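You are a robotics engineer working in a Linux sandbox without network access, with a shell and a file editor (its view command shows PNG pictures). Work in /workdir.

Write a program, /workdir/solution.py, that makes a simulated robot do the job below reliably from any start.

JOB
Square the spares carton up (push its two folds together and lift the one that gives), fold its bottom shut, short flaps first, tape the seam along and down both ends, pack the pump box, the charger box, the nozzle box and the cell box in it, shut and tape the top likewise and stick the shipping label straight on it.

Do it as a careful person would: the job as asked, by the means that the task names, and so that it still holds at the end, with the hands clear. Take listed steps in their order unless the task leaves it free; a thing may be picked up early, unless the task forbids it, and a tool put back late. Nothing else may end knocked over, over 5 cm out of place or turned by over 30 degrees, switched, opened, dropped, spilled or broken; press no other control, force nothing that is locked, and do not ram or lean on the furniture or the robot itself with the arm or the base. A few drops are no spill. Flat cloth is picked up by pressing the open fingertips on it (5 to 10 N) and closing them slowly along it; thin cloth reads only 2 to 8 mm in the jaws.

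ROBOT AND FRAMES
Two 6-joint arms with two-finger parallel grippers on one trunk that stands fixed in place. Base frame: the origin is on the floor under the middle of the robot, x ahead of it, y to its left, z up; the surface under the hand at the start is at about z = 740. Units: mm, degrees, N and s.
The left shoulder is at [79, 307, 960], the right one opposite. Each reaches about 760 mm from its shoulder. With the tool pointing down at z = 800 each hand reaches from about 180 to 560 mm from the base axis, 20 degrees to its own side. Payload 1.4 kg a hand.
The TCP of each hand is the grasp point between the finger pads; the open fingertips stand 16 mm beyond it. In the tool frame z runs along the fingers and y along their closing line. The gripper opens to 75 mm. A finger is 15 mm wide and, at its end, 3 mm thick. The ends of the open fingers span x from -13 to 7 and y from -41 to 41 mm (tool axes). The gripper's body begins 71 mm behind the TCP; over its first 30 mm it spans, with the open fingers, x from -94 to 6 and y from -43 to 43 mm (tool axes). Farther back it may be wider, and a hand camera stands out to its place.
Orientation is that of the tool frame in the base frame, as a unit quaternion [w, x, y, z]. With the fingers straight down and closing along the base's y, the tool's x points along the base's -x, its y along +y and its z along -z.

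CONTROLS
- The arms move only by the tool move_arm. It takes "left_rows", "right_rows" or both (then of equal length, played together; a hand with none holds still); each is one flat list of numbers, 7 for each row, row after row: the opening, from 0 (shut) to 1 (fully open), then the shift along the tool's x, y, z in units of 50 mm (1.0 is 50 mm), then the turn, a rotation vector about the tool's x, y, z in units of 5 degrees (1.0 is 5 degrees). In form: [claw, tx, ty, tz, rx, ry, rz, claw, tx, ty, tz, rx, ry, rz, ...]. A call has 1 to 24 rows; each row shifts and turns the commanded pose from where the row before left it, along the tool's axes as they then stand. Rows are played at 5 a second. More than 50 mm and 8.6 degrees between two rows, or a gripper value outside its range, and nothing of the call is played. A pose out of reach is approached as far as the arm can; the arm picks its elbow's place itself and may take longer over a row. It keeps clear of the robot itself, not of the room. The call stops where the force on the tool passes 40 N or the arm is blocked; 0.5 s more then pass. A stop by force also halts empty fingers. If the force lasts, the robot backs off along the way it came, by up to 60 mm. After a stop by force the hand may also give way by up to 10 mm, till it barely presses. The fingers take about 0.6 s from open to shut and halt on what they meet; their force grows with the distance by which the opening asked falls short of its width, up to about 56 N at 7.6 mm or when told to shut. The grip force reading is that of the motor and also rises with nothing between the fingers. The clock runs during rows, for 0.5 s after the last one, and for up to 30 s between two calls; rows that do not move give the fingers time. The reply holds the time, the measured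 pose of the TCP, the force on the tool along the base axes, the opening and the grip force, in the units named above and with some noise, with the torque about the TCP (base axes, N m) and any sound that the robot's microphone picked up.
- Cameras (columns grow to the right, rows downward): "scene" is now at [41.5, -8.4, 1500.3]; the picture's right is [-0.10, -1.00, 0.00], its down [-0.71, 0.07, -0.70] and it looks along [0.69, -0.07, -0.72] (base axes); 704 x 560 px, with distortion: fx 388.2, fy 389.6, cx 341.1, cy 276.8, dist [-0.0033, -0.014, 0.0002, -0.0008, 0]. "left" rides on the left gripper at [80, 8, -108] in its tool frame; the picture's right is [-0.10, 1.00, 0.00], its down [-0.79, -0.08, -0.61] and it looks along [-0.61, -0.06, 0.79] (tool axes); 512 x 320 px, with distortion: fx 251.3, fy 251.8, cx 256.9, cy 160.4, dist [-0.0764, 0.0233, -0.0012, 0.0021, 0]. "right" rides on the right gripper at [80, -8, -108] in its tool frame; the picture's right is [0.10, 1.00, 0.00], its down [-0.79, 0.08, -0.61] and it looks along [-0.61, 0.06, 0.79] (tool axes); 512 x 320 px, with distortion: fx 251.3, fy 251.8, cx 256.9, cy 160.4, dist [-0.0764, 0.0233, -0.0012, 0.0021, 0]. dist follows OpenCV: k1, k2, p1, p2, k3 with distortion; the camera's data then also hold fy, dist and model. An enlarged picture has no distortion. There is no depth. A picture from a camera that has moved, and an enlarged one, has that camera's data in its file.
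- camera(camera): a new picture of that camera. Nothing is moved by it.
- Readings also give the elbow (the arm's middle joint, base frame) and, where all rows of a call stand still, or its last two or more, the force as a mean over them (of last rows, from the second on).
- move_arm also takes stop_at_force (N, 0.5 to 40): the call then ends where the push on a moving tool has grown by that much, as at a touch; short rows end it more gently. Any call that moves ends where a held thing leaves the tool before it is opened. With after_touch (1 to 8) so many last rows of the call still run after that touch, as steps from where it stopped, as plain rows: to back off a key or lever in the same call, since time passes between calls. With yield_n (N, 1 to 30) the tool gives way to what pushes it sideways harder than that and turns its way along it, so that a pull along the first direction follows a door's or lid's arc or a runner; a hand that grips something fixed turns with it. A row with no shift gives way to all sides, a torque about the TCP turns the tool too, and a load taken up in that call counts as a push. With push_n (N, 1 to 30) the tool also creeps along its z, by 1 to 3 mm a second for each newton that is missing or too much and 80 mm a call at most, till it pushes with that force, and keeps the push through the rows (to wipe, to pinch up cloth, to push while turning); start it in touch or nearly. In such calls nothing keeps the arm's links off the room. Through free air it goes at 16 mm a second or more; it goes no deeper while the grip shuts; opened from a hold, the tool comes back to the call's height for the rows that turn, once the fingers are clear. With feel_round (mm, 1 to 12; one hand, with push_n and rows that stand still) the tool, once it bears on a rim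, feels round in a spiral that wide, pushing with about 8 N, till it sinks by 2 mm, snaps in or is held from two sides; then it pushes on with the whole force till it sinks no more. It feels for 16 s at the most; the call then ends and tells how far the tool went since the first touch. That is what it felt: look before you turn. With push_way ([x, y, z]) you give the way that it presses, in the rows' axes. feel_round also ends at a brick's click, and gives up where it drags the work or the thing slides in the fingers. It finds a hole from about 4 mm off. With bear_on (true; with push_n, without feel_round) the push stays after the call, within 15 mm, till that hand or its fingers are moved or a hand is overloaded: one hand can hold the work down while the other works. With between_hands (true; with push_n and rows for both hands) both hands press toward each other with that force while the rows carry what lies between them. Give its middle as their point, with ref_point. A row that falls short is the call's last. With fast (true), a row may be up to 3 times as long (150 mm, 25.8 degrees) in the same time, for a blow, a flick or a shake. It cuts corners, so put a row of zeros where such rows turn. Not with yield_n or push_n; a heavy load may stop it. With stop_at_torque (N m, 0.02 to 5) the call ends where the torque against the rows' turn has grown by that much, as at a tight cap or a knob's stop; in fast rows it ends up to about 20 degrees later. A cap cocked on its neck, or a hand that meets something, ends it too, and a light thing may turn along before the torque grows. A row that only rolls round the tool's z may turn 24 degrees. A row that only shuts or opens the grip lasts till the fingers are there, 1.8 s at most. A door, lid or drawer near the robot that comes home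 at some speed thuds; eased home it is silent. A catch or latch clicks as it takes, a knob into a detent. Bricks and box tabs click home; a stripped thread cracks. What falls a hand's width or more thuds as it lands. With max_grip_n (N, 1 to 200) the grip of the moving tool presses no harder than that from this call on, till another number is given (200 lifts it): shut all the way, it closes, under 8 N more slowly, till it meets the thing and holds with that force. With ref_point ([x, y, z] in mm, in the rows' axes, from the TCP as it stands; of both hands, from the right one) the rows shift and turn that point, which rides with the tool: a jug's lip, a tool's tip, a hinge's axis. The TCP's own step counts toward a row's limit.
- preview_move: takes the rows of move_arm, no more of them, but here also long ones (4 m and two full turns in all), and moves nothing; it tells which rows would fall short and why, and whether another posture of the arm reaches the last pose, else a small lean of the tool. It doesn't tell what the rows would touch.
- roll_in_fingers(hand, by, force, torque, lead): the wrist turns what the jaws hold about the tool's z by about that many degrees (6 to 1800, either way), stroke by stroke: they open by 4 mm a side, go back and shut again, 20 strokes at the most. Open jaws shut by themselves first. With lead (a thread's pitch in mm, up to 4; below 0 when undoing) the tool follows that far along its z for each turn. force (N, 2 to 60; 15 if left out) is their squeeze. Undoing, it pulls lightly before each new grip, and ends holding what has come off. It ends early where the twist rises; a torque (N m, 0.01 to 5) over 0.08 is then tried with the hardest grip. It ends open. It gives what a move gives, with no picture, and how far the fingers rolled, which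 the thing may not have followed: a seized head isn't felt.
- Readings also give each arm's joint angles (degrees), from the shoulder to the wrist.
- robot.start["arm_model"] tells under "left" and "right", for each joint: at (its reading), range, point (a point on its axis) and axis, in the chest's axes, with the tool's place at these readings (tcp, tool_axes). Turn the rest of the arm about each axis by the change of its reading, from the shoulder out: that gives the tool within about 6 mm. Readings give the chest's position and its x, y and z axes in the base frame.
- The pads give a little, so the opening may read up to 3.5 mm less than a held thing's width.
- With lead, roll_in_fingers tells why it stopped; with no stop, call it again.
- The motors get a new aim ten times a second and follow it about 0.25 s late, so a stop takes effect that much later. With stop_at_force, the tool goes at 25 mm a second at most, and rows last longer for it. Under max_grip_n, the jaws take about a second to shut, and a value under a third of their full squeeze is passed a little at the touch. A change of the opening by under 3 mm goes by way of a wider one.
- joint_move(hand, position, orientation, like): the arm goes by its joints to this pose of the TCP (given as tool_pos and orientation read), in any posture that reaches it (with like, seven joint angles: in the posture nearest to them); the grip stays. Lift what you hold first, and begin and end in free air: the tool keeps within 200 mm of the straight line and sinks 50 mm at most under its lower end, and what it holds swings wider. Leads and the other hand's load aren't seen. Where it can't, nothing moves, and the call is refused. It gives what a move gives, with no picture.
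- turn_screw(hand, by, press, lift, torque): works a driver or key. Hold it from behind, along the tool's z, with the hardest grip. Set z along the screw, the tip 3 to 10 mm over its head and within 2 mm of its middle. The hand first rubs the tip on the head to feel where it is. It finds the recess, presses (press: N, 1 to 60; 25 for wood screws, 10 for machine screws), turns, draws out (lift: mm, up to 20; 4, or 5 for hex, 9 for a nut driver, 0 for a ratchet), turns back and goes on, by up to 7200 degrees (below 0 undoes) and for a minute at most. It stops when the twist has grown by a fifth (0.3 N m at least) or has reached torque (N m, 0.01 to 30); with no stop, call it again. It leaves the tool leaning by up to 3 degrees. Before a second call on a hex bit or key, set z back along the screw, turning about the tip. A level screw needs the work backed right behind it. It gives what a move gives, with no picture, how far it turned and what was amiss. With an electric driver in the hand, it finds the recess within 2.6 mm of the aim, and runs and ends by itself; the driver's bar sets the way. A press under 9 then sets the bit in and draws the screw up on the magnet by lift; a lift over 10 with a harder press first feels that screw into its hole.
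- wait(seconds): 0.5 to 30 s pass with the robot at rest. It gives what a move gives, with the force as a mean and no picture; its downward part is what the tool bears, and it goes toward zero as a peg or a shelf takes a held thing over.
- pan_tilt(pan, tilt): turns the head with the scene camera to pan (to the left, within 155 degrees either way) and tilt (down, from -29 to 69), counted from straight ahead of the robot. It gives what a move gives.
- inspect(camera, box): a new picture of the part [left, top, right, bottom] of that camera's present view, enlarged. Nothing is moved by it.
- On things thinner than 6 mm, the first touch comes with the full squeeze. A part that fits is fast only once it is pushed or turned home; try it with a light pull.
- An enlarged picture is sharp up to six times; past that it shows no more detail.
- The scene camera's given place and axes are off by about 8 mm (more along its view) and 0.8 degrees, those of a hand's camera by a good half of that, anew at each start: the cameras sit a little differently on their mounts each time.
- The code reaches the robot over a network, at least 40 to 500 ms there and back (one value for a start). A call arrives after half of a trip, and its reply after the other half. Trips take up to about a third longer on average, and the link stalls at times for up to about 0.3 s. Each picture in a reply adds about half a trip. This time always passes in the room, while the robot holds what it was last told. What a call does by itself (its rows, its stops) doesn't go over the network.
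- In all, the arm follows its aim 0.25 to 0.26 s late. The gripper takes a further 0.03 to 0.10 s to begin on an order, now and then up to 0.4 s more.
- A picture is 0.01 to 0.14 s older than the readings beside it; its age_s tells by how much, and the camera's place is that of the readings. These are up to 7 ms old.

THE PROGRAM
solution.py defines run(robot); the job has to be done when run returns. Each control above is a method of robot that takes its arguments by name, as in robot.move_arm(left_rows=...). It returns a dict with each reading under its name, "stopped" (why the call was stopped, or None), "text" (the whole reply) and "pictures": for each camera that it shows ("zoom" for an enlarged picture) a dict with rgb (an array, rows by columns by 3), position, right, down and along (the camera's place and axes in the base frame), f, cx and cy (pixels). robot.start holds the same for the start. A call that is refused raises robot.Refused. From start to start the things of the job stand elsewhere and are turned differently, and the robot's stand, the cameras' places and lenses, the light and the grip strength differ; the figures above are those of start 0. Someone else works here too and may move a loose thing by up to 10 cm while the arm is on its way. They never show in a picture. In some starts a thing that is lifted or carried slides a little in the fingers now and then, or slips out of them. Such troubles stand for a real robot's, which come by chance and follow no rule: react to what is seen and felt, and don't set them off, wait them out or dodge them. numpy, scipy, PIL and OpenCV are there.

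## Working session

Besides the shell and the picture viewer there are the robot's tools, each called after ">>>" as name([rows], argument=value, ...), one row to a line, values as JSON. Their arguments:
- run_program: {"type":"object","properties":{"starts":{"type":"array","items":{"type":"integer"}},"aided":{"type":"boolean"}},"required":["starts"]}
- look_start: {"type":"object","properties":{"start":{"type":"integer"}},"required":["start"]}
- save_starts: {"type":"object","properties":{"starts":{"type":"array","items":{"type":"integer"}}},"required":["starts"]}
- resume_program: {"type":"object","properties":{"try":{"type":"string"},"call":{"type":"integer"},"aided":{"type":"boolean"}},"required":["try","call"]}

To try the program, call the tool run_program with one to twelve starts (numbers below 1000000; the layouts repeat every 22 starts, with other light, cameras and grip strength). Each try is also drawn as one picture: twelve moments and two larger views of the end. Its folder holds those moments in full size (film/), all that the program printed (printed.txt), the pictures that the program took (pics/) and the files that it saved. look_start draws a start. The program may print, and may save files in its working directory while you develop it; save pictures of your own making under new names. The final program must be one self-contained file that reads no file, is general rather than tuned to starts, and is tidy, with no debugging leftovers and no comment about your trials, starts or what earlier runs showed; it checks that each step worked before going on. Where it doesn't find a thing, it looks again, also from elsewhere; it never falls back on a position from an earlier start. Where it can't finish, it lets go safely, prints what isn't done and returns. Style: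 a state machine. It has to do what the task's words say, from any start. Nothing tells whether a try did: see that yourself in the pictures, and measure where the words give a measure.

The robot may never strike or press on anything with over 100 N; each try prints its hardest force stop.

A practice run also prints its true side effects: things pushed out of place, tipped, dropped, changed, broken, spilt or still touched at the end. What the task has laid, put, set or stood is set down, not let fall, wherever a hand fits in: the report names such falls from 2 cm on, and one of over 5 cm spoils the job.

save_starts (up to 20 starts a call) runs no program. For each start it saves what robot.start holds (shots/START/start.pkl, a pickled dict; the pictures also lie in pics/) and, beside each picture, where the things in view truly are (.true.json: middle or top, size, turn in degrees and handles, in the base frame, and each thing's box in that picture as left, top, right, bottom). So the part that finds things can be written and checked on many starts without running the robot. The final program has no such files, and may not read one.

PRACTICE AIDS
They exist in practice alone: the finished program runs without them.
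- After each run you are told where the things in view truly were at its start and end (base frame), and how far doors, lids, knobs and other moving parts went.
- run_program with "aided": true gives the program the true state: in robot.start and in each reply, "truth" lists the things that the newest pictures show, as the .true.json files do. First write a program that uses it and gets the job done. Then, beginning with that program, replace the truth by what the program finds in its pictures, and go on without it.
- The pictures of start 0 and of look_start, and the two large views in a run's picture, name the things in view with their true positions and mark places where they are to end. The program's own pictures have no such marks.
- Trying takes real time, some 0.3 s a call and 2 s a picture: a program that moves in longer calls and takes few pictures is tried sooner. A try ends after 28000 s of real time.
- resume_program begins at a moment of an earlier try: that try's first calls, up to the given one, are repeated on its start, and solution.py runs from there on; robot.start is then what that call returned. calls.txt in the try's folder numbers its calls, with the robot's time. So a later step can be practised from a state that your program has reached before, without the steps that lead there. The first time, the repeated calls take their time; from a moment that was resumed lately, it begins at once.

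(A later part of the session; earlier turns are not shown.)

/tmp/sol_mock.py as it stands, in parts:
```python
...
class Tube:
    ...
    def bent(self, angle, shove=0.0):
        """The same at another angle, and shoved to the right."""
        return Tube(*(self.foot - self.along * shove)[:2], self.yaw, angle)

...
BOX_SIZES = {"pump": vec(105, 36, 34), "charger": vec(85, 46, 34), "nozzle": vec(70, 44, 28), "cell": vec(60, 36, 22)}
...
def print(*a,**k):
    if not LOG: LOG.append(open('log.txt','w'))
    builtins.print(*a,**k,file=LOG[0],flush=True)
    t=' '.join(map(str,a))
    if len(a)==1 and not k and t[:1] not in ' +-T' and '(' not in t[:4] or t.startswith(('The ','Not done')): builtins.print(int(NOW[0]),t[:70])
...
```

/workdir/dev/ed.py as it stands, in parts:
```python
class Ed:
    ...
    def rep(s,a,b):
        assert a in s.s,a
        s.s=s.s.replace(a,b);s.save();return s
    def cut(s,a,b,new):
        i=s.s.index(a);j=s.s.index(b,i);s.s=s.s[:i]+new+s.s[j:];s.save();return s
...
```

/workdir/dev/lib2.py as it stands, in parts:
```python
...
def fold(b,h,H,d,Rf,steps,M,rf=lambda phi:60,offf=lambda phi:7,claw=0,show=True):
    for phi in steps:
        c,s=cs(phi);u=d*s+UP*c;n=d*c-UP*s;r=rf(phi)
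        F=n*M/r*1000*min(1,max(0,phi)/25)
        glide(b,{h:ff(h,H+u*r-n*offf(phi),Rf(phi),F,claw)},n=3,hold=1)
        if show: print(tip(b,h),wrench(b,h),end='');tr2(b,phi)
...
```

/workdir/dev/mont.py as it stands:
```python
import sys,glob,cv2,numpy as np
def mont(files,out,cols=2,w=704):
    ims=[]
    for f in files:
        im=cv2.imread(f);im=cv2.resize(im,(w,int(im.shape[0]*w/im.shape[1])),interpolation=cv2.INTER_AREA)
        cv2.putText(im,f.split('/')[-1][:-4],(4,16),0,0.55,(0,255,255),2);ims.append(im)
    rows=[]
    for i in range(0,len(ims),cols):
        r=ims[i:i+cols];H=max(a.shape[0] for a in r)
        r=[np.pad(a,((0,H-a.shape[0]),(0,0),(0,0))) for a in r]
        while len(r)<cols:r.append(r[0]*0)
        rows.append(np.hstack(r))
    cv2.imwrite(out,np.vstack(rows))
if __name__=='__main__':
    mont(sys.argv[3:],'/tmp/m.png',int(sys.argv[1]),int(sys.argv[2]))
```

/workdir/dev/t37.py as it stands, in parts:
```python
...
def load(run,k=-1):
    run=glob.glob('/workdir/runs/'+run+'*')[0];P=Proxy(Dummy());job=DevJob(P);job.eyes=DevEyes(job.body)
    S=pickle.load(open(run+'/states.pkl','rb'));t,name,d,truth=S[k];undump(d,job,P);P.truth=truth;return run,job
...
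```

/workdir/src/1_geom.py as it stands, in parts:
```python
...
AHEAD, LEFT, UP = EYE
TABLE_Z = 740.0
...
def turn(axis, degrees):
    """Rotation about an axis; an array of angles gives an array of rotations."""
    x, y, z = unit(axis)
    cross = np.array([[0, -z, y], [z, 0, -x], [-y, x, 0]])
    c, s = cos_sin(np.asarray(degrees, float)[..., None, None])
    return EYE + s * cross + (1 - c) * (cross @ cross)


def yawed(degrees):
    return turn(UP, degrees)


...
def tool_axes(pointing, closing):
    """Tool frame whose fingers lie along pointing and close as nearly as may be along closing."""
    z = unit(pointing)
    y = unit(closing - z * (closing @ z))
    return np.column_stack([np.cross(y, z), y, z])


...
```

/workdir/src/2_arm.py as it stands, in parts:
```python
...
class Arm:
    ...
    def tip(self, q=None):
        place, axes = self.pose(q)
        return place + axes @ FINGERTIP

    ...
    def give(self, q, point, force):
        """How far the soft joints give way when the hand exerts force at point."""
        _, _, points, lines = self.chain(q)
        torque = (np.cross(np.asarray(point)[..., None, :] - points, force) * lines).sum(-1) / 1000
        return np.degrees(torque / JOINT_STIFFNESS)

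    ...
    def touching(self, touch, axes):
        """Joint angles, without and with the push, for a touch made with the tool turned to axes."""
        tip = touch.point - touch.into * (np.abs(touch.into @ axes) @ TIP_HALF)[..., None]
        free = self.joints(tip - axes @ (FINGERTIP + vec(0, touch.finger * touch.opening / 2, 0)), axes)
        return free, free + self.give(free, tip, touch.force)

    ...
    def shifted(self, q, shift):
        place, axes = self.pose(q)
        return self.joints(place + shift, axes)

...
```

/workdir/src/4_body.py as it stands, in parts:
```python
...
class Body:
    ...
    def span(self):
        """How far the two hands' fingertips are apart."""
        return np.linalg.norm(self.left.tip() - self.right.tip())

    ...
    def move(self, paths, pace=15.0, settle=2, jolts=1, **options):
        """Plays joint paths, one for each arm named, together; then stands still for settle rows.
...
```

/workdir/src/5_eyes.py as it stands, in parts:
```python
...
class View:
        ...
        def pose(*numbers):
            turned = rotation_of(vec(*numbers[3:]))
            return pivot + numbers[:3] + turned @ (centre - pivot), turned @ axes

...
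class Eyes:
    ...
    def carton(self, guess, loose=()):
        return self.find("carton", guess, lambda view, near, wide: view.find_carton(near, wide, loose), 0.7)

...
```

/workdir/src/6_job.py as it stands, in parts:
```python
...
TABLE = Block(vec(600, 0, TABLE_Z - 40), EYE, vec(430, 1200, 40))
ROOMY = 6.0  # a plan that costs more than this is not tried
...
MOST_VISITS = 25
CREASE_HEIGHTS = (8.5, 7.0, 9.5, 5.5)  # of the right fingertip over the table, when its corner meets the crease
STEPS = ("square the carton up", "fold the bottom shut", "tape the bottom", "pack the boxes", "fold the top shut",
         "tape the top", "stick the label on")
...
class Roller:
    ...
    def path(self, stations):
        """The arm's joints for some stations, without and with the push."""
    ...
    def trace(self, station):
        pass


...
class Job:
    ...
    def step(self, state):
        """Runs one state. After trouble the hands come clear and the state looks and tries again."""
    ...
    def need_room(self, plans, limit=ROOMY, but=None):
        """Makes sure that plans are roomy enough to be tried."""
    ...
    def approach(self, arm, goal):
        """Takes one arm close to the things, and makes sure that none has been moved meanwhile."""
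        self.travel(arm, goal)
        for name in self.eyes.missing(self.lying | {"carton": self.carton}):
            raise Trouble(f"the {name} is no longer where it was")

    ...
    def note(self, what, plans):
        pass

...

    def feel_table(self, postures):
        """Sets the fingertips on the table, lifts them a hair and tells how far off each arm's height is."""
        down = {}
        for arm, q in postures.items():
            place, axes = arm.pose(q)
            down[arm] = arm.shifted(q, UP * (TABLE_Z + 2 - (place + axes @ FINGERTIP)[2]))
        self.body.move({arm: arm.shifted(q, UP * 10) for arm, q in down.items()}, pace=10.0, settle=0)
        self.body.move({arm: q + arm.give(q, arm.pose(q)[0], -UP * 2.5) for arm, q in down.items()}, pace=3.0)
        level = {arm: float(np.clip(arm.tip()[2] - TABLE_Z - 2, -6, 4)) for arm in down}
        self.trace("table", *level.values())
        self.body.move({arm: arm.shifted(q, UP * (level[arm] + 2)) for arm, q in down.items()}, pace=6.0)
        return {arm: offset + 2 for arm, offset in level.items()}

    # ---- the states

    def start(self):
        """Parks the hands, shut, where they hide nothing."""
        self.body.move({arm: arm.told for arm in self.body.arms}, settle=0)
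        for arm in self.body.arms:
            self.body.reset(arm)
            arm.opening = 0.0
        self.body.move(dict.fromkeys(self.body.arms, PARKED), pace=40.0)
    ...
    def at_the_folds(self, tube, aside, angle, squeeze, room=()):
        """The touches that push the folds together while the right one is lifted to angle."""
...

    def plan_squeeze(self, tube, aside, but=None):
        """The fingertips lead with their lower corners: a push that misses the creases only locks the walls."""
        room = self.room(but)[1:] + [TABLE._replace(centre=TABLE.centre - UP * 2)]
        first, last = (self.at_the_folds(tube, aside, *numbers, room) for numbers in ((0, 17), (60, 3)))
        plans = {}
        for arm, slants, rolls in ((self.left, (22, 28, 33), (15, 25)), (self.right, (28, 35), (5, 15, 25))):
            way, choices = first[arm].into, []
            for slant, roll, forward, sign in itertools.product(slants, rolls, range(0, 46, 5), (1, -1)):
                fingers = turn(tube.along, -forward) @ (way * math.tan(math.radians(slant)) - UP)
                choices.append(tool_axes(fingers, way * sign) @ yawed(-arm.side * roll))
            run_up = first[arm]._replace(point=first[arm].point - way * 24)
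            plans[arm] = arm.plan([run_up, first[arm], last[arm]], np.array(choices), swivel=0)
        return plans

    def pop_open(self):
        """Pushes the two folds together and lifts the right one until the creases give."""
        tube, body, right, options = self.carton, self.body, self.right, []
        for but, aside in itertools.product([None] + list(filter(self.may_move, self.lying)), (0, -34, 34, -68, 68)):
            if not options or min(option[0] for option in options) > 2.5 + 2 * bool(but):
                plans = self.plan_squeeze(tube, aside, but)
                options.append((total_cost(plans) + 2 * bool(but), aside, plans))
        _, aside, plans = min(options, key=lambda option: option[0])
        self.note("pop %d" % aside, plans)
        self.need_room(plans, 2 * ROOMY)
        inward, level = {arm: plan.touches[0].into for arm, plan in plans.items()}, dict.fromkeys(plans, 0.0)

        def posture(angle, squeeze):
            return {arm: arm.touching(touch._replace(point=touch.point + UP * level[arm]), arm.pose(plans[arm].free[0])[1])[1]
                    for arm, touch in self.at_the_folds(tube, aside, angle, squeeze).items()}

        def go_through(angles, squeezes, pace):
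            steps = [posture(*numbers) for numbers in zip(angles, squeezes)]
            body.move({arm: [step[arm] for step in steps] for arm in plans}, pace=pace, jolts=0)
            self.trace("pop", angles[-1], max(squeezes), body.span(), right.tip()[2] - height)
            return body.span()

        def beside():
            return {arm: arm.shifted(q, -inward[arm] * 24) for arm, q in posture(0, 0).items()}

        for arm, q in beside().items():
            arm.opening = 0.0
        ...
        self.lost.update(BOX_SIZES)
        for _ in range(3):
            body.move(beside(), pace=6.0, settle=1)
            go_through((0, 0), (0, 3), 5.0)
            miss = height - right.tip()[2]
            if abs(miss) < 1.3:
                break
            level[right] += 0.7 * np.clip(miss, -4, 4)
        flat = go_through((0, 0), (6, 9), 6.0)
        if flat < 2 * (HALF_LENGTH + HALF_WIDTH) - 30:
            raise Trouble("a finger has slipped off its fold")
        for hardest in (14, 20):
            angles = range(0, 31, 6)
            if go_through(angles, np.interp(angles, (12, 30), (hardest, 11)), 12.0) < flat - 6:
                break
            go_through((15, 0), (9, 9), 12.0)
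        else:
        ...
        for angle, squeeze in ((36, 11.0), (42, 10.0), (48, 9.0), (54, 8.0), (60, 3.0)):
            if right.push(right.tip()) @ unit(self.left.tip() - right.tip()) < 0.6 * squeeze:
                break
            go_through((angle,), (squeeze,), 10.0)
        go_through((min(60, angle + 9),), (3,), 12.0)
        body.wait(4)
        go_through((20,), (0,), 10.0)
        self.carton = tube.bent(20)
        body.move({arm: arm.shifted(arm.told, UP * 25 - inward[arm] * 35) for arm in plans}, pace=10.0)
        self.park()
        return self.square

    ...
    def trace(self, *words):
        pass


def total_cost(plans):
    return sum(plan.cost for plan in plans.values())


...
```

```bash
cd /workdir; for s in 7 10 11 14 17 21 8; do echo "#### $s"; sed -n '/== pop_open/,/== square/p' runs/092_start$s/log.txt | grep -E "plan|pop|table" | cut -c1-200 | head -14; done
```

```text
#### 7
== pop_open 309
  plan pop 0 l 0.54 (-77,67)-(-77,67) r 0.79 (37,38)-(37,38)
    pop 0 3 416.4 -2.3 l tip[492.5 -26.2 741.2] F[ 0.1 -3.  -1.5] lag 14/2/2 r tip[ 495.5 -442.4  749.6] F[-0.7  2.3  0.6] lag 16/4/2 [485.0, -152.0, 742.0] y-90 t0 
    pop 0 3 416.8 1.3 l tip[492.2 -24.8 740.5] F[ 0.2 -3.4 -1.5] lag 15/3/2 r tip[ 495.8 -441.4  753.2] F[ 0.5  2.3 -0.1] lag 15/3/2 [485.0, -151.0, 742.0] y-90 t0 
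    pop 0 3 416.8 0.5 l tip[491.1 -24.6 741.3] F[ 0.4 -3.8 -1.8] lag 15/3/3 r tip[ 495.7 -441.2  752.4] F[ 0.2  2.3 -0. ] lag 15/3/2 [484.0, -150.0, 742.0] y-90 t0 
    pop 0 9 411.7 0.9 l tip[490.4 -26.1 742.1] F[ 0.6 -9.5 -5. ] lag 41/7/6 r tip[ 494.5 -437.6  752.7] F[ 0.6  7.9 -0.2] lag 47/10/6 [484.0, -150.0, 742.0] y-90 t0 
    pop 30 14.0 397.0 83.3 l tip[490.  -27.2 741.8] F[  0.7 -11.   -5.9] lag 47/8/7 r tip[ 492.9 -413.   835.2] F[ 0.5  8.9 -2.1] lag 51/11/5 [484.0, -150.0, 742.0] y-91 t0 lw=31.3
    pop 36 11.0 389.4 101.1 l tip[489.6 -26.9 741.3] F[  0.7 -10.9  -5.8] lag 47/8/7 r tip[ 492.9 -399.9  853. ] F[ 0.3  8.4 -2.9] lag 47/11/5 [484.0, -151.0, 742.0] y-91 t0 lw=39.7
    pop 42 10.0 381.4 115.6 l tip[489.8 -26.4 740.9] F[ 0.2 -9.3 -4.9] lag 42/7/5 r tip[ 493.2 -386.2  867.5] F[-0.1  6.6 -2.9] lag 39/9/4 [484.0, -151.0, 742.0] y-91 t0 lw=46.6
    pop 48 9.0 373.7 128.2 l tip[490.7 -26.6 741.6] F[ 0.3 -8.5 -4.7] lag 37/6/5 r tip[ 493.  -373.7  880.1] F[-0.8  5.2 -2.9] lag 33/7/4 [484.0, -151.0, 742.0] y-91 t0 lw=52.9
    pop 54 8.0 365.8 137.0 l tip[490.3 -26.1 741.3] F[-0.1 -7.1 -3.9] lag 33/5/4 r tip[ 491.8 -360.8  888.8] F[-0.2  4.  -2.6] lag 27/6/3 [483.0, -152.0, 742.0] y-91 t0 lw=58.5
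    pop 60 3.0 367.6 139.7 l tip[491.2 -24.8 741. ] F[ 0.4 -3.2 -1.8] lag 13/2/2 r tip[ 492.7 -360.1  891.6] F[-0.2  1.4  0.2] lag 12/2/1 [483.0, -152.0, 743.0] y-91 t0 lw=58.9
    pop 60 3 367.6 139.7 l tip[491.2 -24.8 741. ] F[ 0.4 -3.2 -1.8] lag 13/2/2 r tip[ 492.7 -360.1  891.6] F[-0.2  1.4  0.2] lag 12/2/1 [483.0, -152.0, 743.0] y-91 t0 lw=58.9
    pop 20 0 419.1 60.3 l tip[492.  -23.8 741.2] F[ 0.5 -0.9 -2.1] lag 8/1/1 r tip[ 497.9 -436.8  812.2] F[ 1.1  0.4 -0.5] lag 3/0/1 [486.0, -151.0, 742.0] y-89 t0 lw=18.5
#### 10
== pop_open 318
  plan pop 0 l 0.31 (-88,67)-(-88,67) r 0.47 (72,60)-(72,60)
pop_open: the gun is in the way
== pop_open 355
  plan pop 0 l 0.31 (-88,67)-(-88,67) r 1.06 (38,38)-(38,38)
    pop 0 3 416.3 -3.0 l tip[475.2  -4.  743.9] F[ 0.1 -3.4 -1.7] lag 12/2/2 r tip[ 481.5 -420.2  749. ] F[-0.8  2.1  0.9] lag 16/4/2 [481.0, -129.0, 742.0] y-89 t0 
    pop 0 3 415.4 -0.5 l tip[474.7  -3.1 744. ] F[ 0.  -3.6 -1.8] lag 13/2/2 r tip[ 480.7 -418.4  751.5] F[-0.9  2.   0.9] lag 14/3/2 [481.0, -127.0, 742.0] y-89 t0 
    pop 0 9 410.4 0.2 l tip[474.   -4.8 743.4] F[ 0.2 -8.9 -4.6] lag 36/6/5 r tip[ 479.1 -415.1  752.2] F[-0.   7.8  0.4] lag 47/11/6 [481.0, -128.0, 742.0] y-89 t0 
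    pop 30 14.0 395.2 82.5 l tip[474.4  -6.3 743.7] F[  0.2 -10.3  -5.4] lag 41/7/6 r tip[ 477.8 -390.9  834.5] F[-1.   8.6 -1.3] lag 52/12/6 [480.0, -129.0, 742.0] y-90 t0 lw=31.5
    pop 36 11.0 388.7 100.1 l tip[474.5  -6.2 744.1] F[ -0.  -10.1  -5.3] lag 41/7/5 r tip[ 478.2 -379.6  852. ] F[-0.8  8.3 -2.3] lag 50/11/6 [480.0, -129.0, 742.0] y-90 t0 lw=39.1
    pop 42 10.0 381.6 115.5 l tip[474.9  -5.3 743.7] F[-0.1 -9.  -4.8] lag 37/6/5 r tip[ 478.6 -366.2  867.5] F[-1.2  6.6 -2.6] lag 42/10/5 [480.0, -129.0, 742.0] y-90 t0 lw=46.2
    pop 48 9.0 373.9 128.0 l tip[474.6  -5.3 743.5] F[-0.  -8.2 -4.3] lag 32/6/4 r tip[ 478.7 -353.4  880. ] F[-1.3  5.  -2.6] lag 36/8/5 [480.0, -130.0, 742.0] y-90 t0 lw=52.6
    pop 54 8.0 365.1 139.3 l tip[474.5  -4.6 743.3] F[-0.  -7.1 -3.9] lag 29/5/4 r tip[ 477.9 -338.3  891.3] F[-1.4  3.6 -2.4] lag 29/6/4 [480.0, -130.0, 742.0] y-90 t0 lw=59.2
    pop 60 3.0 365.0 141.4 l tip[474.9  -3.4 743.4] F[-0.1 -2.8 -1.6] lag 11/2/1 r tip[ 477.2 -336.2  893.3] F[-1.   1.1  0.7] lag 11/2/1 [479.0, -130.0, 742.0] y-90 t0 lw=60.1
#### 11
== pop_open 352
  plan pop 0 l 0.10 (-60,63)-(-60,63) r 0.11 (43,49)-(43,49)
    pop 0 3 414.1 -1.2 l tip[444.5  56.4 745.1] F[ 0.2 -3.4 -2.4] lag 10/2/2 r tip[ 422.4 -357.1  751.1] F[0.3 2.4 0.3] lag 15/3/2 [447.0, -65.0, 742.0] y-93 t0 
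    pop 0 9 410.0 -0.2 l tip[444.2  54.4 745.1] F[-0.2 -8.8 -5. ] lag 32/6/5 r tip[ 420.9 -354.9  752. ] F[ 0.7  8.3 -0.1] lag 43/10/7 [447.0, -65.0, 742.0] y-93 t0 
    pop 30 14.0 395.0 83.0 l tip[443.5  54.4 744.3] F[ -0.2 -10.3  -5.8] lag 39/7/6 r tip[ 420.4 -329.3  835.2] F[ 0.6  8.9 -1.8] lag 44/10/7 [446.0, -65.0, 742.0] y-94 t0 lw=31.8
    pop 36 11.0 388.6 100.2 l tip[444.3  55.  744. ] F[ -0.2 -10.2  -5.8] lag 39/7/6 r tip[ 421.7 -317.5  852.5] F[ 0.1  8.4 -2.7] lag 41/9/6 [446.0, -65.0, 742.0] y-94 t0 lw=38.9
    pop 42 10.0 381.9 113.8 l tip[443.8  55.4 743.5] F[-0.2 -9.1 -5.1] lag 35/7/5 r tip[ 423.1 -305.7  866.1] F[ 0.1  6.8 -2.6] lag 35/8/4 [446.0, -65.0, 742.0] y-94 t0 lw=45.1
    pop 48 9.0 372.8 128.3 l tip[443.7  55.8 743. ] F[-0.2 -8.  -4.5] lag 31/6/5 r tip[ 424.2 -290.1  880.6] F[-0.4  4.9 -2.7] lag 27/6/3 [446.0, -65.0, 742.0] y-94 t0 lw=52.4
    pop 54 8.0 364.5 138.0 l tip[444.6  56.6 743.3] F[-0.1 -7.1 -4.2] lag 27/5/4 r tip[ 424.9 -276.4  890.3] F[-1.   3.2 -1.8] lag 22/5/3 [446.0, -65.0, 742.0] y-94 t0 lw=58.2
    pop 60 3.0 365.0 140.4 l tip[444.5  58.2 742.4] F[ 0.3 -2.8 -1.7] lag 10/2/1 r tip[ 425.1 -273.9  892.6] F[-0.8  0.8  1.3] lag 10/2/1 [446.0, -65.0, 742.0] y-94 t0 lw=59
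    pop 60 3 365.0 140.4 l tip[444.5  58.2 742.4] F[ 0.3 -2.8 -1.7] lag 10/2/1 r tip[ 425.1 -273.9  892.6] F[-0.8  0.8  1.3] lag 10/2/1 [446.0, -65.0, 742.0] y-94 t0 lw=59
    pop 20 0 414.8 58.0 l tip[444.6  59.5 742.4] F[ 0.4 -0.4 -2. ] lag 6/1/1 r tip[ 423.9 -349.2  810.3] F[ 0.3  0.2 -0.2] lag 1/0/0 [449.0, -64.0, 742.0] y-92 t0 lw=18.9
#### 14
== pop_open 278
  plan pop -68 l 1.83 (-49,60)-(-49,60) r 0.98 (72,60)-(72,60)
    pop 0 3 408.0 0.5 l tip[398.1 -23.9 741.7] F[ 1.1 -2.5 -2.2] lag 11/2/1 r tip[ 402.2 -431.8  750.5] F[0.1 1.9 0. ] lag 12/2/1 [476.0, -149.0, 742.0] y-90 t0 
    pop 0 9 403.7 2.7 l tip[397.2 -25.6 741.3] F[ 0.9 -8.1 -4.7] lag 43/9/6 r tip[ 402.4 -429.2  752.7] F[ 0.1  7.8 -0.7] lag 42/9/6 [476.0, -149.0, 742.0] y-90 t0 
    pop 30 14.0 389.9 82.2 l tip[396.8 -25.8 741.8] F[  1.5 -10.3  -6.5] lag 52/12/8 r tip[ 401.5 -405.1  832.2] F[-0.1  8.6 -0.6] lag 43/10/7 [475.0, -150.0, 742.0] y-91 t0 lw=31.2
    pop 36 11.0 382.3 100.9 l tip[396.8 -25.3 741.6] F[  1.4 -10.2  -6.5] lag 52/11/8 r tip[ 401.2 -391.6  850.9] F[-0.2  7.9 -2.2] lag 36/8/5 [475.0, -150.0, 742.0] y-91 t0 lw=39.3
    pop 42 10.0 376.4 113.8 l tip[397.4 -24.8 741.6] F[ 1.2 -9.  -5.8] lag 46/10/7 r tip[ 401.7 -380.8  863.8] F[-0.1  6.5 -2. ] lag 30/7/4 [475.0, -150.0, 742.0] y-91 t0 lw=45.3
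    pop 48 9.0 367.3 126.4 l tip[397.3 -24.7 741.7] F[ 1.6 -8.2 -5.6] lag 40/9/6 r tip[ 401.  -366.4  876.4] F[ 0.1  4.9 -1.8] lag 22/5/3 [475.0, -151.0, 742.0] y-91 t0 lbf=3 lw=51.9
    pop 54 8.0 359.3 136.0 l tip[396.9 -24.5 741.5] F[ 1.6 -7.3 -5.2] lag 34/8/5 r tip[ 401.2 -353.4  886. ] F[-0.   3.6 -1.1] lag 17/4/2 [475.0, -151.0, 742.0] y-91 t0 lbf=3.5 lw=57.5
    pop 60 3.0 361.3 142.8 l tip[398.  -23.3 741.7] F[ 1.4 -2.9 -2.9] lag 10/2/2 r tip[ 402.1 -351.5  892.8] F[0.  1.3 0.4] lag 9/1/1 [475.0, -151.0, 744.0] y-91 t1 lbf=3.1 lw=57.3
    pop 60 3 361.3 142.8 l tip[398.  -23.3 741.7] F[ 1.4 -2.9 -2.9] lag 10/2/2 r tip[ 402.1 -351.5  892.8] F[0.  1.3 0.4] lag 9/1/1 [475.0, -151.0, 744.0] y-91 t1 lbf=3.1 lw=57.3
    pop 20 0 411.7 58.9 l tip[399.4 -20.2 740.5] F[ 0.9 -0.2 -2.2] lag 11/2/1 r tip[ 404.3 -426.1  808.9] F[ 0.1  0.  -0.3] lag 2/0/0 [477.0, -149.0, 742.0] y-90 t0 lw=17.6
#### 17
== pop_open 323
  plan pop 0 l 0.18 (-71,60)-(-71,60) r 1.30 (72,60)-(72,60)
    pop 0 3 416.8 1.0 l tip[324.4  26.7 745.5] F[ 0.5 -5.3 -4.4] lag 11/2/3 r tip[ 325.9 -390.   751.2] F[-0.1  2.7 -0.3] lag 14/3/2 [329.0, -97.0, 742.0] y-91 t0 
    pop 0 9 413.5 1.1 l tip[324.   25.6 745.6] F[  0.5 -10.6  -6.9] lag 30/6/5 r tip[ 325.5 -387.8  751.4] F[-0.3  8.2 -0. ] lag 44/11/6 [329.0, -98.0, 742.0] y-91 t0 
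    pop 30 14.0 398.7 86.0 l tip[324.2  25.3 743.9] F[  0.5 -11.3  -6.6] lag 36/7/6 r tip[ 320.3 -362.5  836.2] F[ 0.4  9.4 -2.4] lag 39/10/7 [328.0, -98.0, 742.0] y-91 t0 lw=32.1
    pop 36 11.0 390.7 102.4 l tip[324.2  25.3 743.9] F[  0.5 -11.1  -6.6] lag 35/7/6 r tip[ 320.5 -349.9  852.6] F[ 0.3  8.6 -3.1] lag 34/8/6 [328.0, -98.0, 742.0] y-91 t0 lw=39.4
    pop 42 10.0 383.9 115.1 l tip[324.4  25.5 743.8] F[  0.5 -10.1  -6. ] lag 31/7/5 r tip[ 320.7 -338.6  865.4] F[ 0.1  7.1 -2.3] lag 27/7/5 [328.0, -99.0, 742.0] y-91 t0 lw=45.4
    pop 48 9.0 376.0 127.2 l tip[324.7  25.7 743.9] F[ 0.5 -9.1 -5.8] lag 28/6/5 r tip[ 320.9 -325.8  877.4] F[ 0.   5.4 -1.9] lag 21/5/4 [327.0, -99.0, 742.0] y-91 t0 lw=51.6
    pop 54 8.0 366.2 138.5 l tip[324.4  25.8 743.8] F[ 0.5 -7.9 -5.2] lag 24/5/4 r tip[ 320.3 -310.5  888.7] F[-0.   3.8 -1.3] lag 13/4/3 [327.0, -99.0, 742.0] y-92 t0 lw=58.1
    pop 60 3.0 366.9 144.8 l tip[324.4  26.9 743.3] F[ 0.5 -3.4 -2.8] lag 10/2/2 r tip[ 323.6 -307.2  895. ] F[0.2 1.6 0.1] lag 7/2/1 [328.0, -99.0, 744.0] y-91 t1 lw=58.8
    pop 60 3 367.5 144.8 l tip[323.8  27.3 742.9] F[ 0.5 -3.4 -2.7] lag 11/2/2 r tip[ 323.6 -307.2  895. ] F[0.2 1.6 0.1] lag 7/2/1 [328.0, -99.0, 744.0] y-91 t1 lw=58.8
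    pop 20 0 415.7 57.6 l tip[324.4  28.  743. ] F[ 0.4 -1.2 -3.1] lag 5/1/1 r tip[ 324.8 -382.6  807.8] F[ 0.4  0.3 -0. ] lag 2/1/1 [330.0, -98.0, 742.0] y-90 t0 lw=18.8
#### 21
== pop_open 339
  plan pop -68 l 0.35 (-38,53)-(-38,53) r 0.23 (71,60)-(71,60)
    pop 0 3 410.2 -1.2 l tip[451.5  20.6 744.5] F[ 1.2 -3.6 -3.2] lag 9/2/2 r tip[ 456.  -389.6  748.1] F[0.3 2.  0.3] lag 13/2/2 [527.0, -98.0, 742.0] y-91 t0 
    pop 0 9 405.9 0.4 l tip[451.4  18.7 744.9] F[ 1.1 -9.1 -6. ] lag 33/7/5 r tip[ 456.9 -387.2  749.7] F[ 0.1  7.7 -0. ] lag 42/9/7 [527.0, -98.0, 742.0] y-91 t0 
    pop 30 14.0 391.6 79.1 l tip[450.8  19.  744.1] F[  1.  -10.5  -6.7] lag 41/8/6 r tip[ 455.3 -363.4  828.4] F[-0.1  8.3 -0. ] lag 44/9/7 [526.0, -99.0, 742.0] y-91 t0 lw=30.1
    pop 36 11.0 384.5 96.7 l tip[451.3  19.3 744.3] F[  1.2 -10.7  -7. ] lag 40/8/6 r tip[ 455.5 -351.5  846.1] F[-0.2  8.1 -1. ] lag 39/9/7 [526.0, -99.0, 742.0] y-91 t0 lw=37.4
    pop 42 10.0 377.4 111.0 l tip[451.1  19.7 744.1] F[ 1.2 -9.7 -6.5] lag 36/7/5 r tip[ 455.5 -339.3  860.4] F[-0.2  6.7 -1.2] lag 31/7/5 [526.0, -99.0, 742.0] y-91 t0 lw=44
    pop 48 9.0 368.8 124.7 l tip[451.   20.  743.2] F[ 1.1 -8.5 -5.6] lag 31/6/5 r tip[ 456.2 -324.7  874.1] F[-0.4  4.9 -1.4] lag 23/5/3 [526.0, -99.0, 742.0] y-91 t0 lbf=2.9 lw=51
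    pop 54 8.0 360.0 135.0 l tip[451.7  20.3 743.3] F[ 0.9 -7.4 -5. ] lag 27/6/4 r tip[ 455.3 -310.8  884.4] F[-0.6  3.6 -0.9] lag 17/4/2 [526.0, -100.0, 742.0] y-91 t0 lbf=3.4 lw=56.8
    pop 60 3.0 361.8 141.8 l tip[451.8  21.7 742.6] F[ 0.9 -2.7 -2.4] lag 9/2/1 r tip[ 456.2 -308.2  891.2] F[-0.1  1.3  0.7] lag 9/1/1 [526.0, -100.0, 744.0] y-91 t1 lbf=3.4 lw=57.3
    pop 60 3 361.8 141.8 l tip[451.8  21.7 742.6] F[ 0.9 -2.7 -2.4] lag 9/2/1 r tip[ 456.2 -308.2  891.2] F[-0.1  1.3  0.7] lag 9/1/1 [526.0, -100.0, 744.0] y-91 t1 lbf=3.4 lw=57.3
    pop 20 0 415.1 58.5 l tip[453.8  24.6 742.4] F[ 0.9 -0.6 -2.8] lag 9/1/1 r tip[ 456.7 -385.4  807.9] F[ 0.4  0.5 -0.5] lag 2/0/0 [528.0, -98.0, 742.0] y-91 t0 lw=17.7
#### 8
== pop_open 268
  plan pop 34 l 0.43 (-30,49)-(-30,49) r 2.76 (41,38)-(41,38)
    pop 0 3 412.7 -0.2 l tip[ 426.6 -152.7  743.8] F[ 1.2 -3.3 -2.4] lag 13/2/2 r tip[ 458.4 -564.1  752.6] F[ 0.7  2.2 -0.4] lag 15/3/1 [403.0, -272.0, 742.0] y-85 t0 
    pop 0 9 409.3 -0.1 l tip[ 424.8 -154.1  743.2] F[ 1.6 -9.1 -5.2] lag 41/8/5 r tip[ 459.4 -561.8  752.8] F[-0.2  8.  -0.3] lag 51/12/7 [404.0, -271.0, 742.0] y-85 t0 
    pop 30 14.0 393.1 82.8 l tip[ 424.9 -154.8  743.8] F[  1.7 -10.8  -6.2] lag 48/9/6 r tip[ 456.2 -535.8  835.6] F[-0.1  9.  -2. ] lag 53/13/7 [403.0, -271.0, 742.0] y-85 t0 lw=31.9
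    pop 36 11.0 386.8 99.5 l tip[ 424.9 -154.7  744. ] F[  1.6 -10.5  -6.2] lag 47/9/6 r tip[ 455.5 -524.8  852.3] F[-0.1  8.8 -2.8] lag 50/12/7 [403.0, -272.0, 742.0] y-85 t0 lw=38.7
    pop 42 10.0 380.7 112.9 l tip[ 424.6 -154.4  743.1] F[ 1.5 -9.4 -5.5] lag 42/8/5 r tip[ 454.9 -513.5  865.7] F[-0.4  7.5 -2.8] lag 43/11/6 [403.0, -272.0, 742.0] y-85 t0 lw=44.9
    pop 48 9.0 373.0 125.4 l tip[ 425.4 -154.3  744. ] F[ 1.5 -8.3 -5.2] lag 36/7/4 r tip[ 454.3 -501.2  878.2] F[ 0.   6.2 -2.9] lag 37/9/5 [403.0, -272.0, 742.0] y-85 t0 lw=51.1
    pop 54 8.0 364.0 136.3 l tip[ 426.  -153.4  743.8] F[ 1.5 -7.4 -4.8] lag 32/6/4 r tip[ 453.  -486.1  889.1] F[-0.2  4.8 -2.6] lag 30/7/4 [403.0, -272.0, 743.0] y-85 t0 lw=57.6
    pop 60 3.0 364.0 142.1 l tip[ 426.2 -152.6  743.5] F[ 1.2 -2.9 -2.3] lag 10/2/1 r tip[ 454.1 -482.5  894.9] F[-0.2  1.5 -0.1] lag 13/3/1 [405.0, -273.0, 743.0] y-85 t1 lw=59.3
    pop 60 3 364.0 142.1 l tip[ 426.2 -152.6  743.5] F[ 1.2 -2.9 -2.3] lag 10/2/1 r tip[ 454.1 -482.5  894.9] F[-0.2  1.5 -0.1] lag 13/3/1 [405.0, -273.0, 743.0] y-85 t1 lw=59.3
    pop 20 0 416.6 60.1 l tip[ 428.5 -149.8  743.1] F[ 0.9 -0.8 -2.6] lag 13/2/1 r tip[ 460.  -559.2  812.9] F[ 0.4  0.4 -0.5] lag 3/1/0 [405.0, -272.0, 742.0] y-84 t0 lw=18.6
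```

```bash
cd /workdir; cat dev/ed.py; cp -r src dev/src_bak7; cat > /tmp/e.py <<'EOF'
import sys; sys.path.insert(0,'dev')
from ed import Ed
e=Ed('src/6_job.py')
e.cut('    def feel_table(self, postures):','    # ---- the states','''    def feel_table(self, postures):
        """Sets the fingertips on the table; tells the postures in which they rest there."""
        down = {arm: arm.shifted(q, UP * (TABLE_Z + 2 - arm.tip(q)[2])) for arm, q in postures.items()}
        self.body.move({arm: arm.shifted(q, UP * 12) for arm, q in down.items()}, pace=10.0, settle=0)
        self.body.move({arm: q + arm.give(q, arm.pose(q)[0], -UP * 2.5) for arm, q in down.items()}, pace=3.0)
        self.trace("table", *(arm.tip()[2] for arm in down))
        return {arm: arm.read for arm in down}

''')
e.cut('    def plan_squeeze(self, tube, aside, but=None):','        flat = go_through','''    def plan_squeeze(self, tube, aside, but=None):
        """The fingertips lead with their lower corners: a push that misses the creases only locks the walls."""
        room = self.room(but)[1:] + [TABLE._replace(centre=TABLE.centre - UP * 2)]
        first, last = (self.at_the_folds(tube, aside, *numbers, room) for numbers in ((0, 17), (60, 3)))
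        plans = {}
        for arm, slants, rolls in ((self.left, (22, 28, 33), (15, 25)), (self.right, (28, 35), (5, 15, 25))):
            way, choices = first[arm].into, []
            for slant, roll, forward, sign in itertools.product(slants, rolls, range(0, 46, 5), (1, -1)):
                fingers = turn(tube.along, -forward) @ (way * math.tan(math.radians(slant)) - UP)
                choices.append(tool_axes(fingers, way * sign) @ yawed(-arm.side * roll))
            run_up = first[arm]._replace(point=first[arm].point - way * RUN_UP[arm.name])
            plans[arm] = arm.plan([run_up, first[arm], last[arm]], np.array(choices), swivel=0)
        return plans

    def pop_open(self):
        """The left fingertip stands on the table; the right one pushes the carton against it and lifts its fold."""
        tube, body, left, right, options = self.carton.bent(0, -10), self.body, self.left, self.right, []
        for but, aside in itertools.product([None] + list(filter(self.may_move, self.lying)), (0, -34, 34, -68, 68)):
            if not options or min(option[0] for option in options) > 2.5 + 2 * bool(but):
                plans = self.plan_squeeze(tube, aside, but)
                options.append((total_cost(plans) + 2 * bool(but), aside, plans))
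        _, aside, plans = min(options, key=lambda option: option[0])
        self.note("pop %d" % aside, plans)
        self.need_room(plans, 2 * ROOMY)
        for arm, plan in plans.items():
            arm.opening = 0.0
            self.approach(arm, arm.shifted(plan.free[0], UP * 40))
        resting = self.feel_table({arm: plan.free[0] for arm, plan in plans.items()})
        height = right.tip()[2] + CREASE_HEIGHTS[self.visits["squeezing"] % len(CREASE_HEIGHTS)]
        higher = height - TABLE_Z - CREASE_HEIGHTS[0]
        self.visits["squeezing"] += 1
        self.lost.update(BOX_SIZES)

        def posture(angle, squeeze, back=0.0):
            touches = self.at_the_folds(tube, aside, angle, squeeze)
            lift = touches[right]._replace(point=touches[right].point + UP * higher - tube.along * back)
            return {left: resting[left] + left.give(resting[left], left.tip(resting[left]), touches[left].force),
                    right: right.touching(lift, right.pose(plans[right].free[0])[1])[1]}

        def go_through(angles, squeezes, pace):
            steps = [posture(*numbers) for numbers in zip(angles, squeezes)]
            body.move({arm: [step[arm] for step in steps] for arm in plans}, pace=pace, jolts=0)
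            self.trace("pop", angles[-1], max(squeezes), body.span(), right.tip()[2] - height)
            return body.span()

        for _ in range(3):
            body.move(posture(0, 0, RUN_UP["right"]), pace=6.0, settle=1)
            go_through((0, 0), (0, 3), 5.0)
            miss = height - right.tip()[2]
            if abs(miss) < 1.3:
                break
            higher += 0.7 * np.clip(miss, -4, 4)
''')
e.rep('''        body.move({arm: arm.shifted(arm.told, UP * 25 - inward[arm] * 35) for arm in plans}, pace=10.0)
''','''        body.move({left: left.shifted(resting[left], UP * 12), right: right.told}, pace=10.0, settle=0)
        body.move({arm: arm.shifted(arm.told, UP * 25 + tube.along * arm.side * 35) for arm in plans}, pace=10.0)
''')
e.rep('CREASE_HEIGHTS = (8.5, 7.0, 9.5, 5.5)  # of the right fingertip over the table, when its corner meets the crease\n','CREASE_HEIGHTS = (10.5, 9.0, 11.5, 7.5)  # of the right fingertip over the table, when its corner meets the crease\nRUN_UP = {"left": 0.0, "right": 32.0}  # from where each fingertip is set down to where it squeezes the flat carton\n')
EOF
git -C . status >/dev/null 2>&1; sed -n '/def feel_table/,/the states/p' dev/src_bak7/6_job.py
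```

```text
class Ed:
    def __init__(s,p): s.p='/workdir/'+p;s.s=open(s.p).read()
    def rep(s,a,b):
        assert a in s.s,a
        s.s=s.s.replace(a,b);s.save();return s
    def cut(s,a,b,new):
        i=s.s.index(a);j=s.s.index(b,i);s.s=s.s[:i]+new+s.s[j:];s.save();return s
    def save(s): open(s.p,'w').write(s.s)
    def feel_table(self, postures):
        """Sets the fingertips on the table, lifts them a hair and tells how far off each arm's height is."""
        down = {}
        for arm, q in postures.items():
            place, axes = arm.pose(q)
            down[arm] = arm.shifted(q, UP * (TABLE_Z + 2 - (place + axes @ FINGERTIP)[2]))
        self.body.move({arm: arm.shifted(q, UP * 10) for arm, q in down.items()}, pace=10.0, settle=0)
        self.body.move({arm: q + arm.give(q, arm.pose(q)[0], -UP * 2.5) for arm, q in down.items()}, pace=3.0)
        level = {arm: float(np.clip(arm.tip()[2] - TABLE_Z - 2, -6, 4)) for arm in down}
        self.trace("table", *level.values())
        self.body.move({arm: arm.shifted(q, UP * (level[arm] + 2)) for arm, q in down.items()}, pace=6.0)
        return {arm: offset + 2 for arm, offset in level.items()}

    # ---- the states
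```

```bash
cd /workdir; sed -i 's/(10.5, 9.0, 11.5, 7.5)/(8.5, 7.0, 9.5, 5.5)/' /tmp/e.py; python3 /tmp/e.py; sed -n '/def at_the_folds/,/def stop_at_foot/p' src/6_job.py | tail -32; grep -v '^ ' runs/092_start8/log.txt | cut -c1-200 | tail -42; sed -n '/== fold_long/,$p' runs/092_start8/log.txt | cut -c1-200 | head -70
```

```text
        for _ in range(3):
            body.move(posture(0, 0, RUN_UP["right"]), pace=6.0, settle=1)
            go_through((0, 0), (0, 3), 5.0)
            miss = height - right.tip()[2]
            if abs(miss) < 1.3:
                break
            higher += 0.7 * np.clip(miss, -4, 4)
        flat = go_through((0, 0), (6, 9), 6.0)
        if flat < 2 * (HALF_LENGTH + HALF_WIDTH) - 30:
            raise Trouble("a finger has slipped off its fold")
        for hardest in (14, 20):
            angles = range(0, 31, 6)
            if go_through(angles, np.interp(angles, (12, 30), (hardest, 11)), 12.0) < flat - 6:
                break
            go_through((15, 0), (9, 9), 12.0)
        else:
            go_through((0,), (0,), 10.0)
            raise Trouble("the creases do not give")
        for angle, squeeze in ((36, 11.0), (42, 10.0), (48, 9.0), (54, 8.0), (60, 3.0)):
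            if right.push(right.tip()) @ unit(self.left.tip() - right.tip()) < 0.6 * squeeze:
                break
            go_through((angle,), (squeeze,), 10.0)
        go_through((min(60, angle + 9),), (3,), 12.0)
        body.wait(4)
        go_through((20,), (0,), 10.0)
        self.carton = tube.bent(20)
        body.move({left: left.shifted(resting[left], UP * 12), right: right.told}, pace=10.0, settle=0)
        body.move({arm: arm.shifted(arm.told, UP * 25 + tube.along * arm.side * 35) for arm in plans}, pace=10.0)
        self.park()
        return self.square

    def stop_at_foot(self, tubes, aside):
== start 0
== survey 6
== calibrate_in_air 8
++++++++0.7++0.9++++++++++-++1.1++++++ cal 27 [-3.9 -1.   2.   0.   0.4 -0.3]
== survey 159
red[549 -663 9] pum(1 -4 -1) cha(0 -5 -0) noz(0 -5 0) cel(1 -5 -1)
== calibrate_on_table 159
TTTT0.8TTTT cal 35 [-4.2 -1.2  2.5  0.   0.5 -0.4] [ 0.7 -2.6 -1.7] [0.4 0. ] [-0.3  0.1 -0.3 -0.6 -1.7 -1.5] [-3.2 -0.8 -0.4] [ 0.1 -0.4] [ 0.1  0.4  0.4 -1.2  1.8 -1. ]
== survey 268
red[550 -664 10] pum(1 -5 -0) cha(-0 -6 0) noz(0 -6 -0) cel(1 -5 -1)
== square 268
== pop_open 268
== square 337
pum(1 -5 -0) noz(-0 -6 0) cel(1 -5 -1)
cha(-1 -6 -0)   see tube [ 407.3 -276.8] yaw 5.2 ang 17.3 err [ 2 -5 -1 -1]
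== raise_walls 337
== square 399
== overbend 399
== square 476
== stand 476
== fold_short 530
== fold_short 589
== crease_short 589
== crease_short 633
== crease_short 666
== fold_long 666
== fold_long 711
== fold_long 776
== fold_long 821
== fold_long 865
== fold_long 907
== fold_long 950
== fold_long 991
== fold_long 1033
too many fold_long
== fold_long 666
  see carton [ 416.1 -282.4] yaw 3.5 l 88 r 95 f -0 n 0 err [ 0 -7  1 -5  0  0  0]
  plan swivel l 0.02 (-95,8)-(-95,8) r 0.37 (56,26)-(67,32)
== fold_long 711
  see carton [ 414.1 -280.1] yaw 28.0 l 88 r 95 f -1 n 1 err [-2 -3  0 -5  2 -1  1]
  plan fold l 0.79 (-87,0)-(-67,29) r 0.05 (12,29)-(16,48)
== fold_long 776
  missing ['carton']
  see carton [ 347.  -322.8] yaw 45.1 l 88 r 95 f 50 n 50 err [ 2 -8  0 -5  2 49 12]
  see carton [ 346.6 -323.2] yaw 44.8 l 88 r 95 f -1 n 40 err [ 1 -9  0 -5  2 -2  2]
  plan swivel l 0.03 (-71,9)-(-71,9) r 1.57 (62,45)-(48,32)
== fold_long 821
  see carton [ 363.9 -336.9] yaw 22.7 l 88 r 95 f 1 n 38 err [ 1 -8  0 -5  2  0  0]
  plan swivel l 0.06 (-92,9)-(-92,9) r 1.10 (65,45)-(69,34)
== fold_long 865
  see carton [ 355.4 -317.9] yaw 34.3 l 88 r 95 f 0 n 39 err [ 0 -7  0 -5  2 -1  2]
  plan swivel l 0.02 (-81,9)-(-81,9) r 0.83 (56,34)-(56,34)
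== fold_long 907
  see carton [ 360.1 -321.3] yaw 24.8 l 88 r 95 f 1 n 38 err [ 0 -8  0 -5  2 -1  0]
  plan swivel l 0.06 (-92,9)-(-92,9) r 1.04 (66,45)-(66,45)
== fold_long 950
  see carton [ 354.1 -313.2] yaw 33.3 l 88 r 95 f 1 n 39 err [ 0 -7  0 -5  2 -1  1]
  plan swivel l 0.02 (-81,9)-(-81,9) r 0.77 (57,34)-(57,34)
== fold_long 991
  see carton [ 361.  -318.6] yaw 24.8 l 88 r 95 f 1 n 39 err [ 1 -7  0 -5  2  0  1]
  plan swivel l 0.05 (-92,9)-(-92,9) r 1.02 (66,45)-(66,45)
== fold_long 1033
  see carton [ 355.7 -311.7] yaw 32.8 l 88 r 95 f 1 n 39 err [ 1 -8  0 -4  2 -1  1]
  plan swivel l 0.02 (-81,9)-(-81,9) r 0.73 (57,34)-(57,34)
too many fold_long
```

```bash
cd /workdir; ls runs/092_start8 runs/092_start8/film; awk '$2>=711 && $2<=777' runs/092_start8/calls.txt | cut -c1-200
```

```text
runs/092_start8:
calls.txt
film
film.png
log.txt
pics
printed.txt
see_0008.5.pkl
see_0159.7.pkl
see_0268.0.pkl
see_0337.2.pkl
see_0399.0.pkl
see_0476.9.pkl
see_0530.7.pkl
see_0589.6.pkl
see_0633.4.pkl
see_0666.2.pkl
see_0711.8.pkl
see_0776.1.pkl
see_0821.6.pkl
see_0865.9.pkl
see_0907.2.pkl
see_0950.1.pkl
see_0991.7.pkl
see_1033.3.pkl
solution.py
states.pkl

runs/092_start8/film:
00_0s.png
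01_33s.png
02_75s.png
03_121s.png
04_173s.png
05_243s.png
06_340s.png
07_488s.png
08_681s.png
09_805s.png
10_944s.png
11_1075s.png
383 711.8 s move_arm
384 711.9 s inspect
385 712.1 s inspect
386 725.3 s move_arm
387 728.1 s move_arm
388 728.2 s inspect
389 731.5 s move_arm
390 731.6 s inspect
391 734.1 s move_arm
392 736.7 s move_arm
393 739.0 s move_arm
394 741.8 s move_arm
395 744.4 s move_arm
396 747.4 s move_arm
397 748.8 s move_arm
398 754.4 s wait
399 760.0 s move_arm
400 761.0 s move_arm
401 762.0 s move_arm
402 764.0 s move_arm
403 769.7 s move_arm
404 772.9 s move_arm
405 776.1 s move_arm
406 776.2 s inspect
407 776.4 s inspect
```

```bash
cd /workdir; ls runs/092_start8/pics | sed -n '1,400p' | awk -F_ '$1>=384 && $1<=408' | tr '\n' ' '; python3 dev/mont.py 3 560 $(ls -v runs/092_start8/pics/{385,388,390,406}*.png 2>/dev/null) runs/092_start8/film/09_805s.png
```

```text
394_zoom.json 394_zoom.png 395_zoom.json 395_zoom.png 398_zoom.json 398_zoom.png 
```

```bash
cd /workdir; ls runs/092_start8/pics | wc -l;  ls runs/092_start8/pics | tail -30 | tr '\n' ' '; cat dev/mont.py; python3 - <<'EOF'
import json,glob
for f in sorted(glob.glob('runs/092_start8/pics/*.json'))[-40:]:
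    d=json.load(open(f)); print(f[-14:],{k:d[k] for k in d if k in('t','time','age_s')})
EOF
```

```text
318
512_zoom.json 512_zoom.png 515_zoom.json 515_zoom.png 517_zoom.json 517_zoom.png 529_zoom.json 529_zoom.png 530_zoom.json 530_zoom.png 533_zoom.json 533_zoom.png 535_zoom.json 535_zoom.png 546_zoom.json 546_zoom.png 547_zoom.json 547_zoom.png 551_zoom.json 551_zoom.png 553_zoom.json 553_zoom.png 564_zoom.json 564_zoom.png 565_zoom.json 565_zoom.png 568_zoom.json 568_zoom.png 570_zoom.json 570_zoom.png import sys,glob,cv2,numpy as np
def mont(files,out,cols=2,w=704):
    ims=[]
    for f in files:
        im=cv2.imread(f);im=cv2.resize(im,(w,int(im.shape[0]*w/im.shape[1])),interpolation=cv2.INTER_AREA)
        cv2.putText(im,f.split('/')[-1][:-4],(4,16),0,0.55,(0,255,255),2);ims.append(im)
    rows=[]
    for i in range(0,len(ims),cols):
        r=ims[i:i+cols];H=max(a.shape[0] for a in r)
        r=[np.pad(a,((0,H-a.shape[0]),(0,0),(0,0))) for a in r]
        while len(r)<cols:r.append(r[0]*0)
        rows.append(np.hstack(r))
    cv2.imwrite(out,np.vstack(rows))
if __name__=='__main__':
    mont(sys.argv[3:],'/tmp/m.png',int(sys.argv[1]),int(sys.argv[2]))
/411_zoom.json {'age_s': 0.032}
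/412_zoom.json {'age_s': 0.042}
/413_zoom.json {'age_s': 0.022}
/414_zoom.json {'age_s': 0.045}
/418_zoom.json {'age_s': 0.025}
/420_zoom.json {'age_s': 0.037}
/431_zoom.json {'age_s': 0.042}
/432_zoom.json {'age_s': 0.051}
/436_zoom.json {'age_s': 0.027}
/438_zoom.json {'age_s': 0.043}
/455_zoom.json {'age_s': 0.053}
/456_zoom.json {'age_s': 0.042}
/457_zoom.json {'age_s': 0.032}
/458_zoom.json {'age_s': 0.052}
/461_zoom.json {'age_s': 0.027}
/463_zoom.json {'age_s': 0.027}
/475_zoom.json {'age_s': 0.043}
/476_zoom.json {'age_s': 0.042}
/479_zoom.json {'age_s': 0.047}
/481_zoom.json {'age_s': 0.047}
/493_zoom.json {'age_s': 0.031}
/494_zoom.json {'age_s': 0.04}
/497_zoom.json {'age_s': 0.045}
/499_zoom.json {'age_s': 0.025}
/511_zoom.json {'age_s': 0.038}
/512_zoom.json {'age_s': 0.047}
/515_zoom.json {'age_s': 0.021}
/517_zoom.json {'age_s': 0.021}
/529_zoom.json {'age_s': 0.032}
/530_zoom.json {'age_s': 0.051}
/533_zoom.json {'age_s': 0.052}
/535_zoom.json {'age_s': 0.032}
/546_zoom.json {'age_s': 0.031}
/547_zoom.json {'age_s': 0.021}
/551_zoom.json {'age_s': 0.043}
/553_zoom.json {'age_s': 0.023}
/564_zoom.json {'age_s': 0.044}
/565_zoom.json {'age_s': 0.043}
/568_zoom.json {'age_s': 0.039}
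/570_zoom.json {'age_s': 0.049}
```

```bash
cd /workdir; ls -v runs/092_start8/pics/*.png | sed 's/.*\///' | awk -F_ '$1>=375 && $1<=425' | tr '\n' ' '; python3 dev/mont.py 3 520 $(ls -v runs/092_start8/pics/*.png | awk -F/ '{split($4,a,"_"); if (a[1]>=387 && a[1]<=413) print}') runs/092_start8/film/09_805s.png && echo ok
```

```text
375_zoom.png 376_zoom.png 379_zoom.png 394_zoom.png 395_zoom.png 398_zoom.png 411_zoom.png 412_zoom.png 413_zoom.png 414_zoom.png 418_zoom.png 420_zoom.png ok
```

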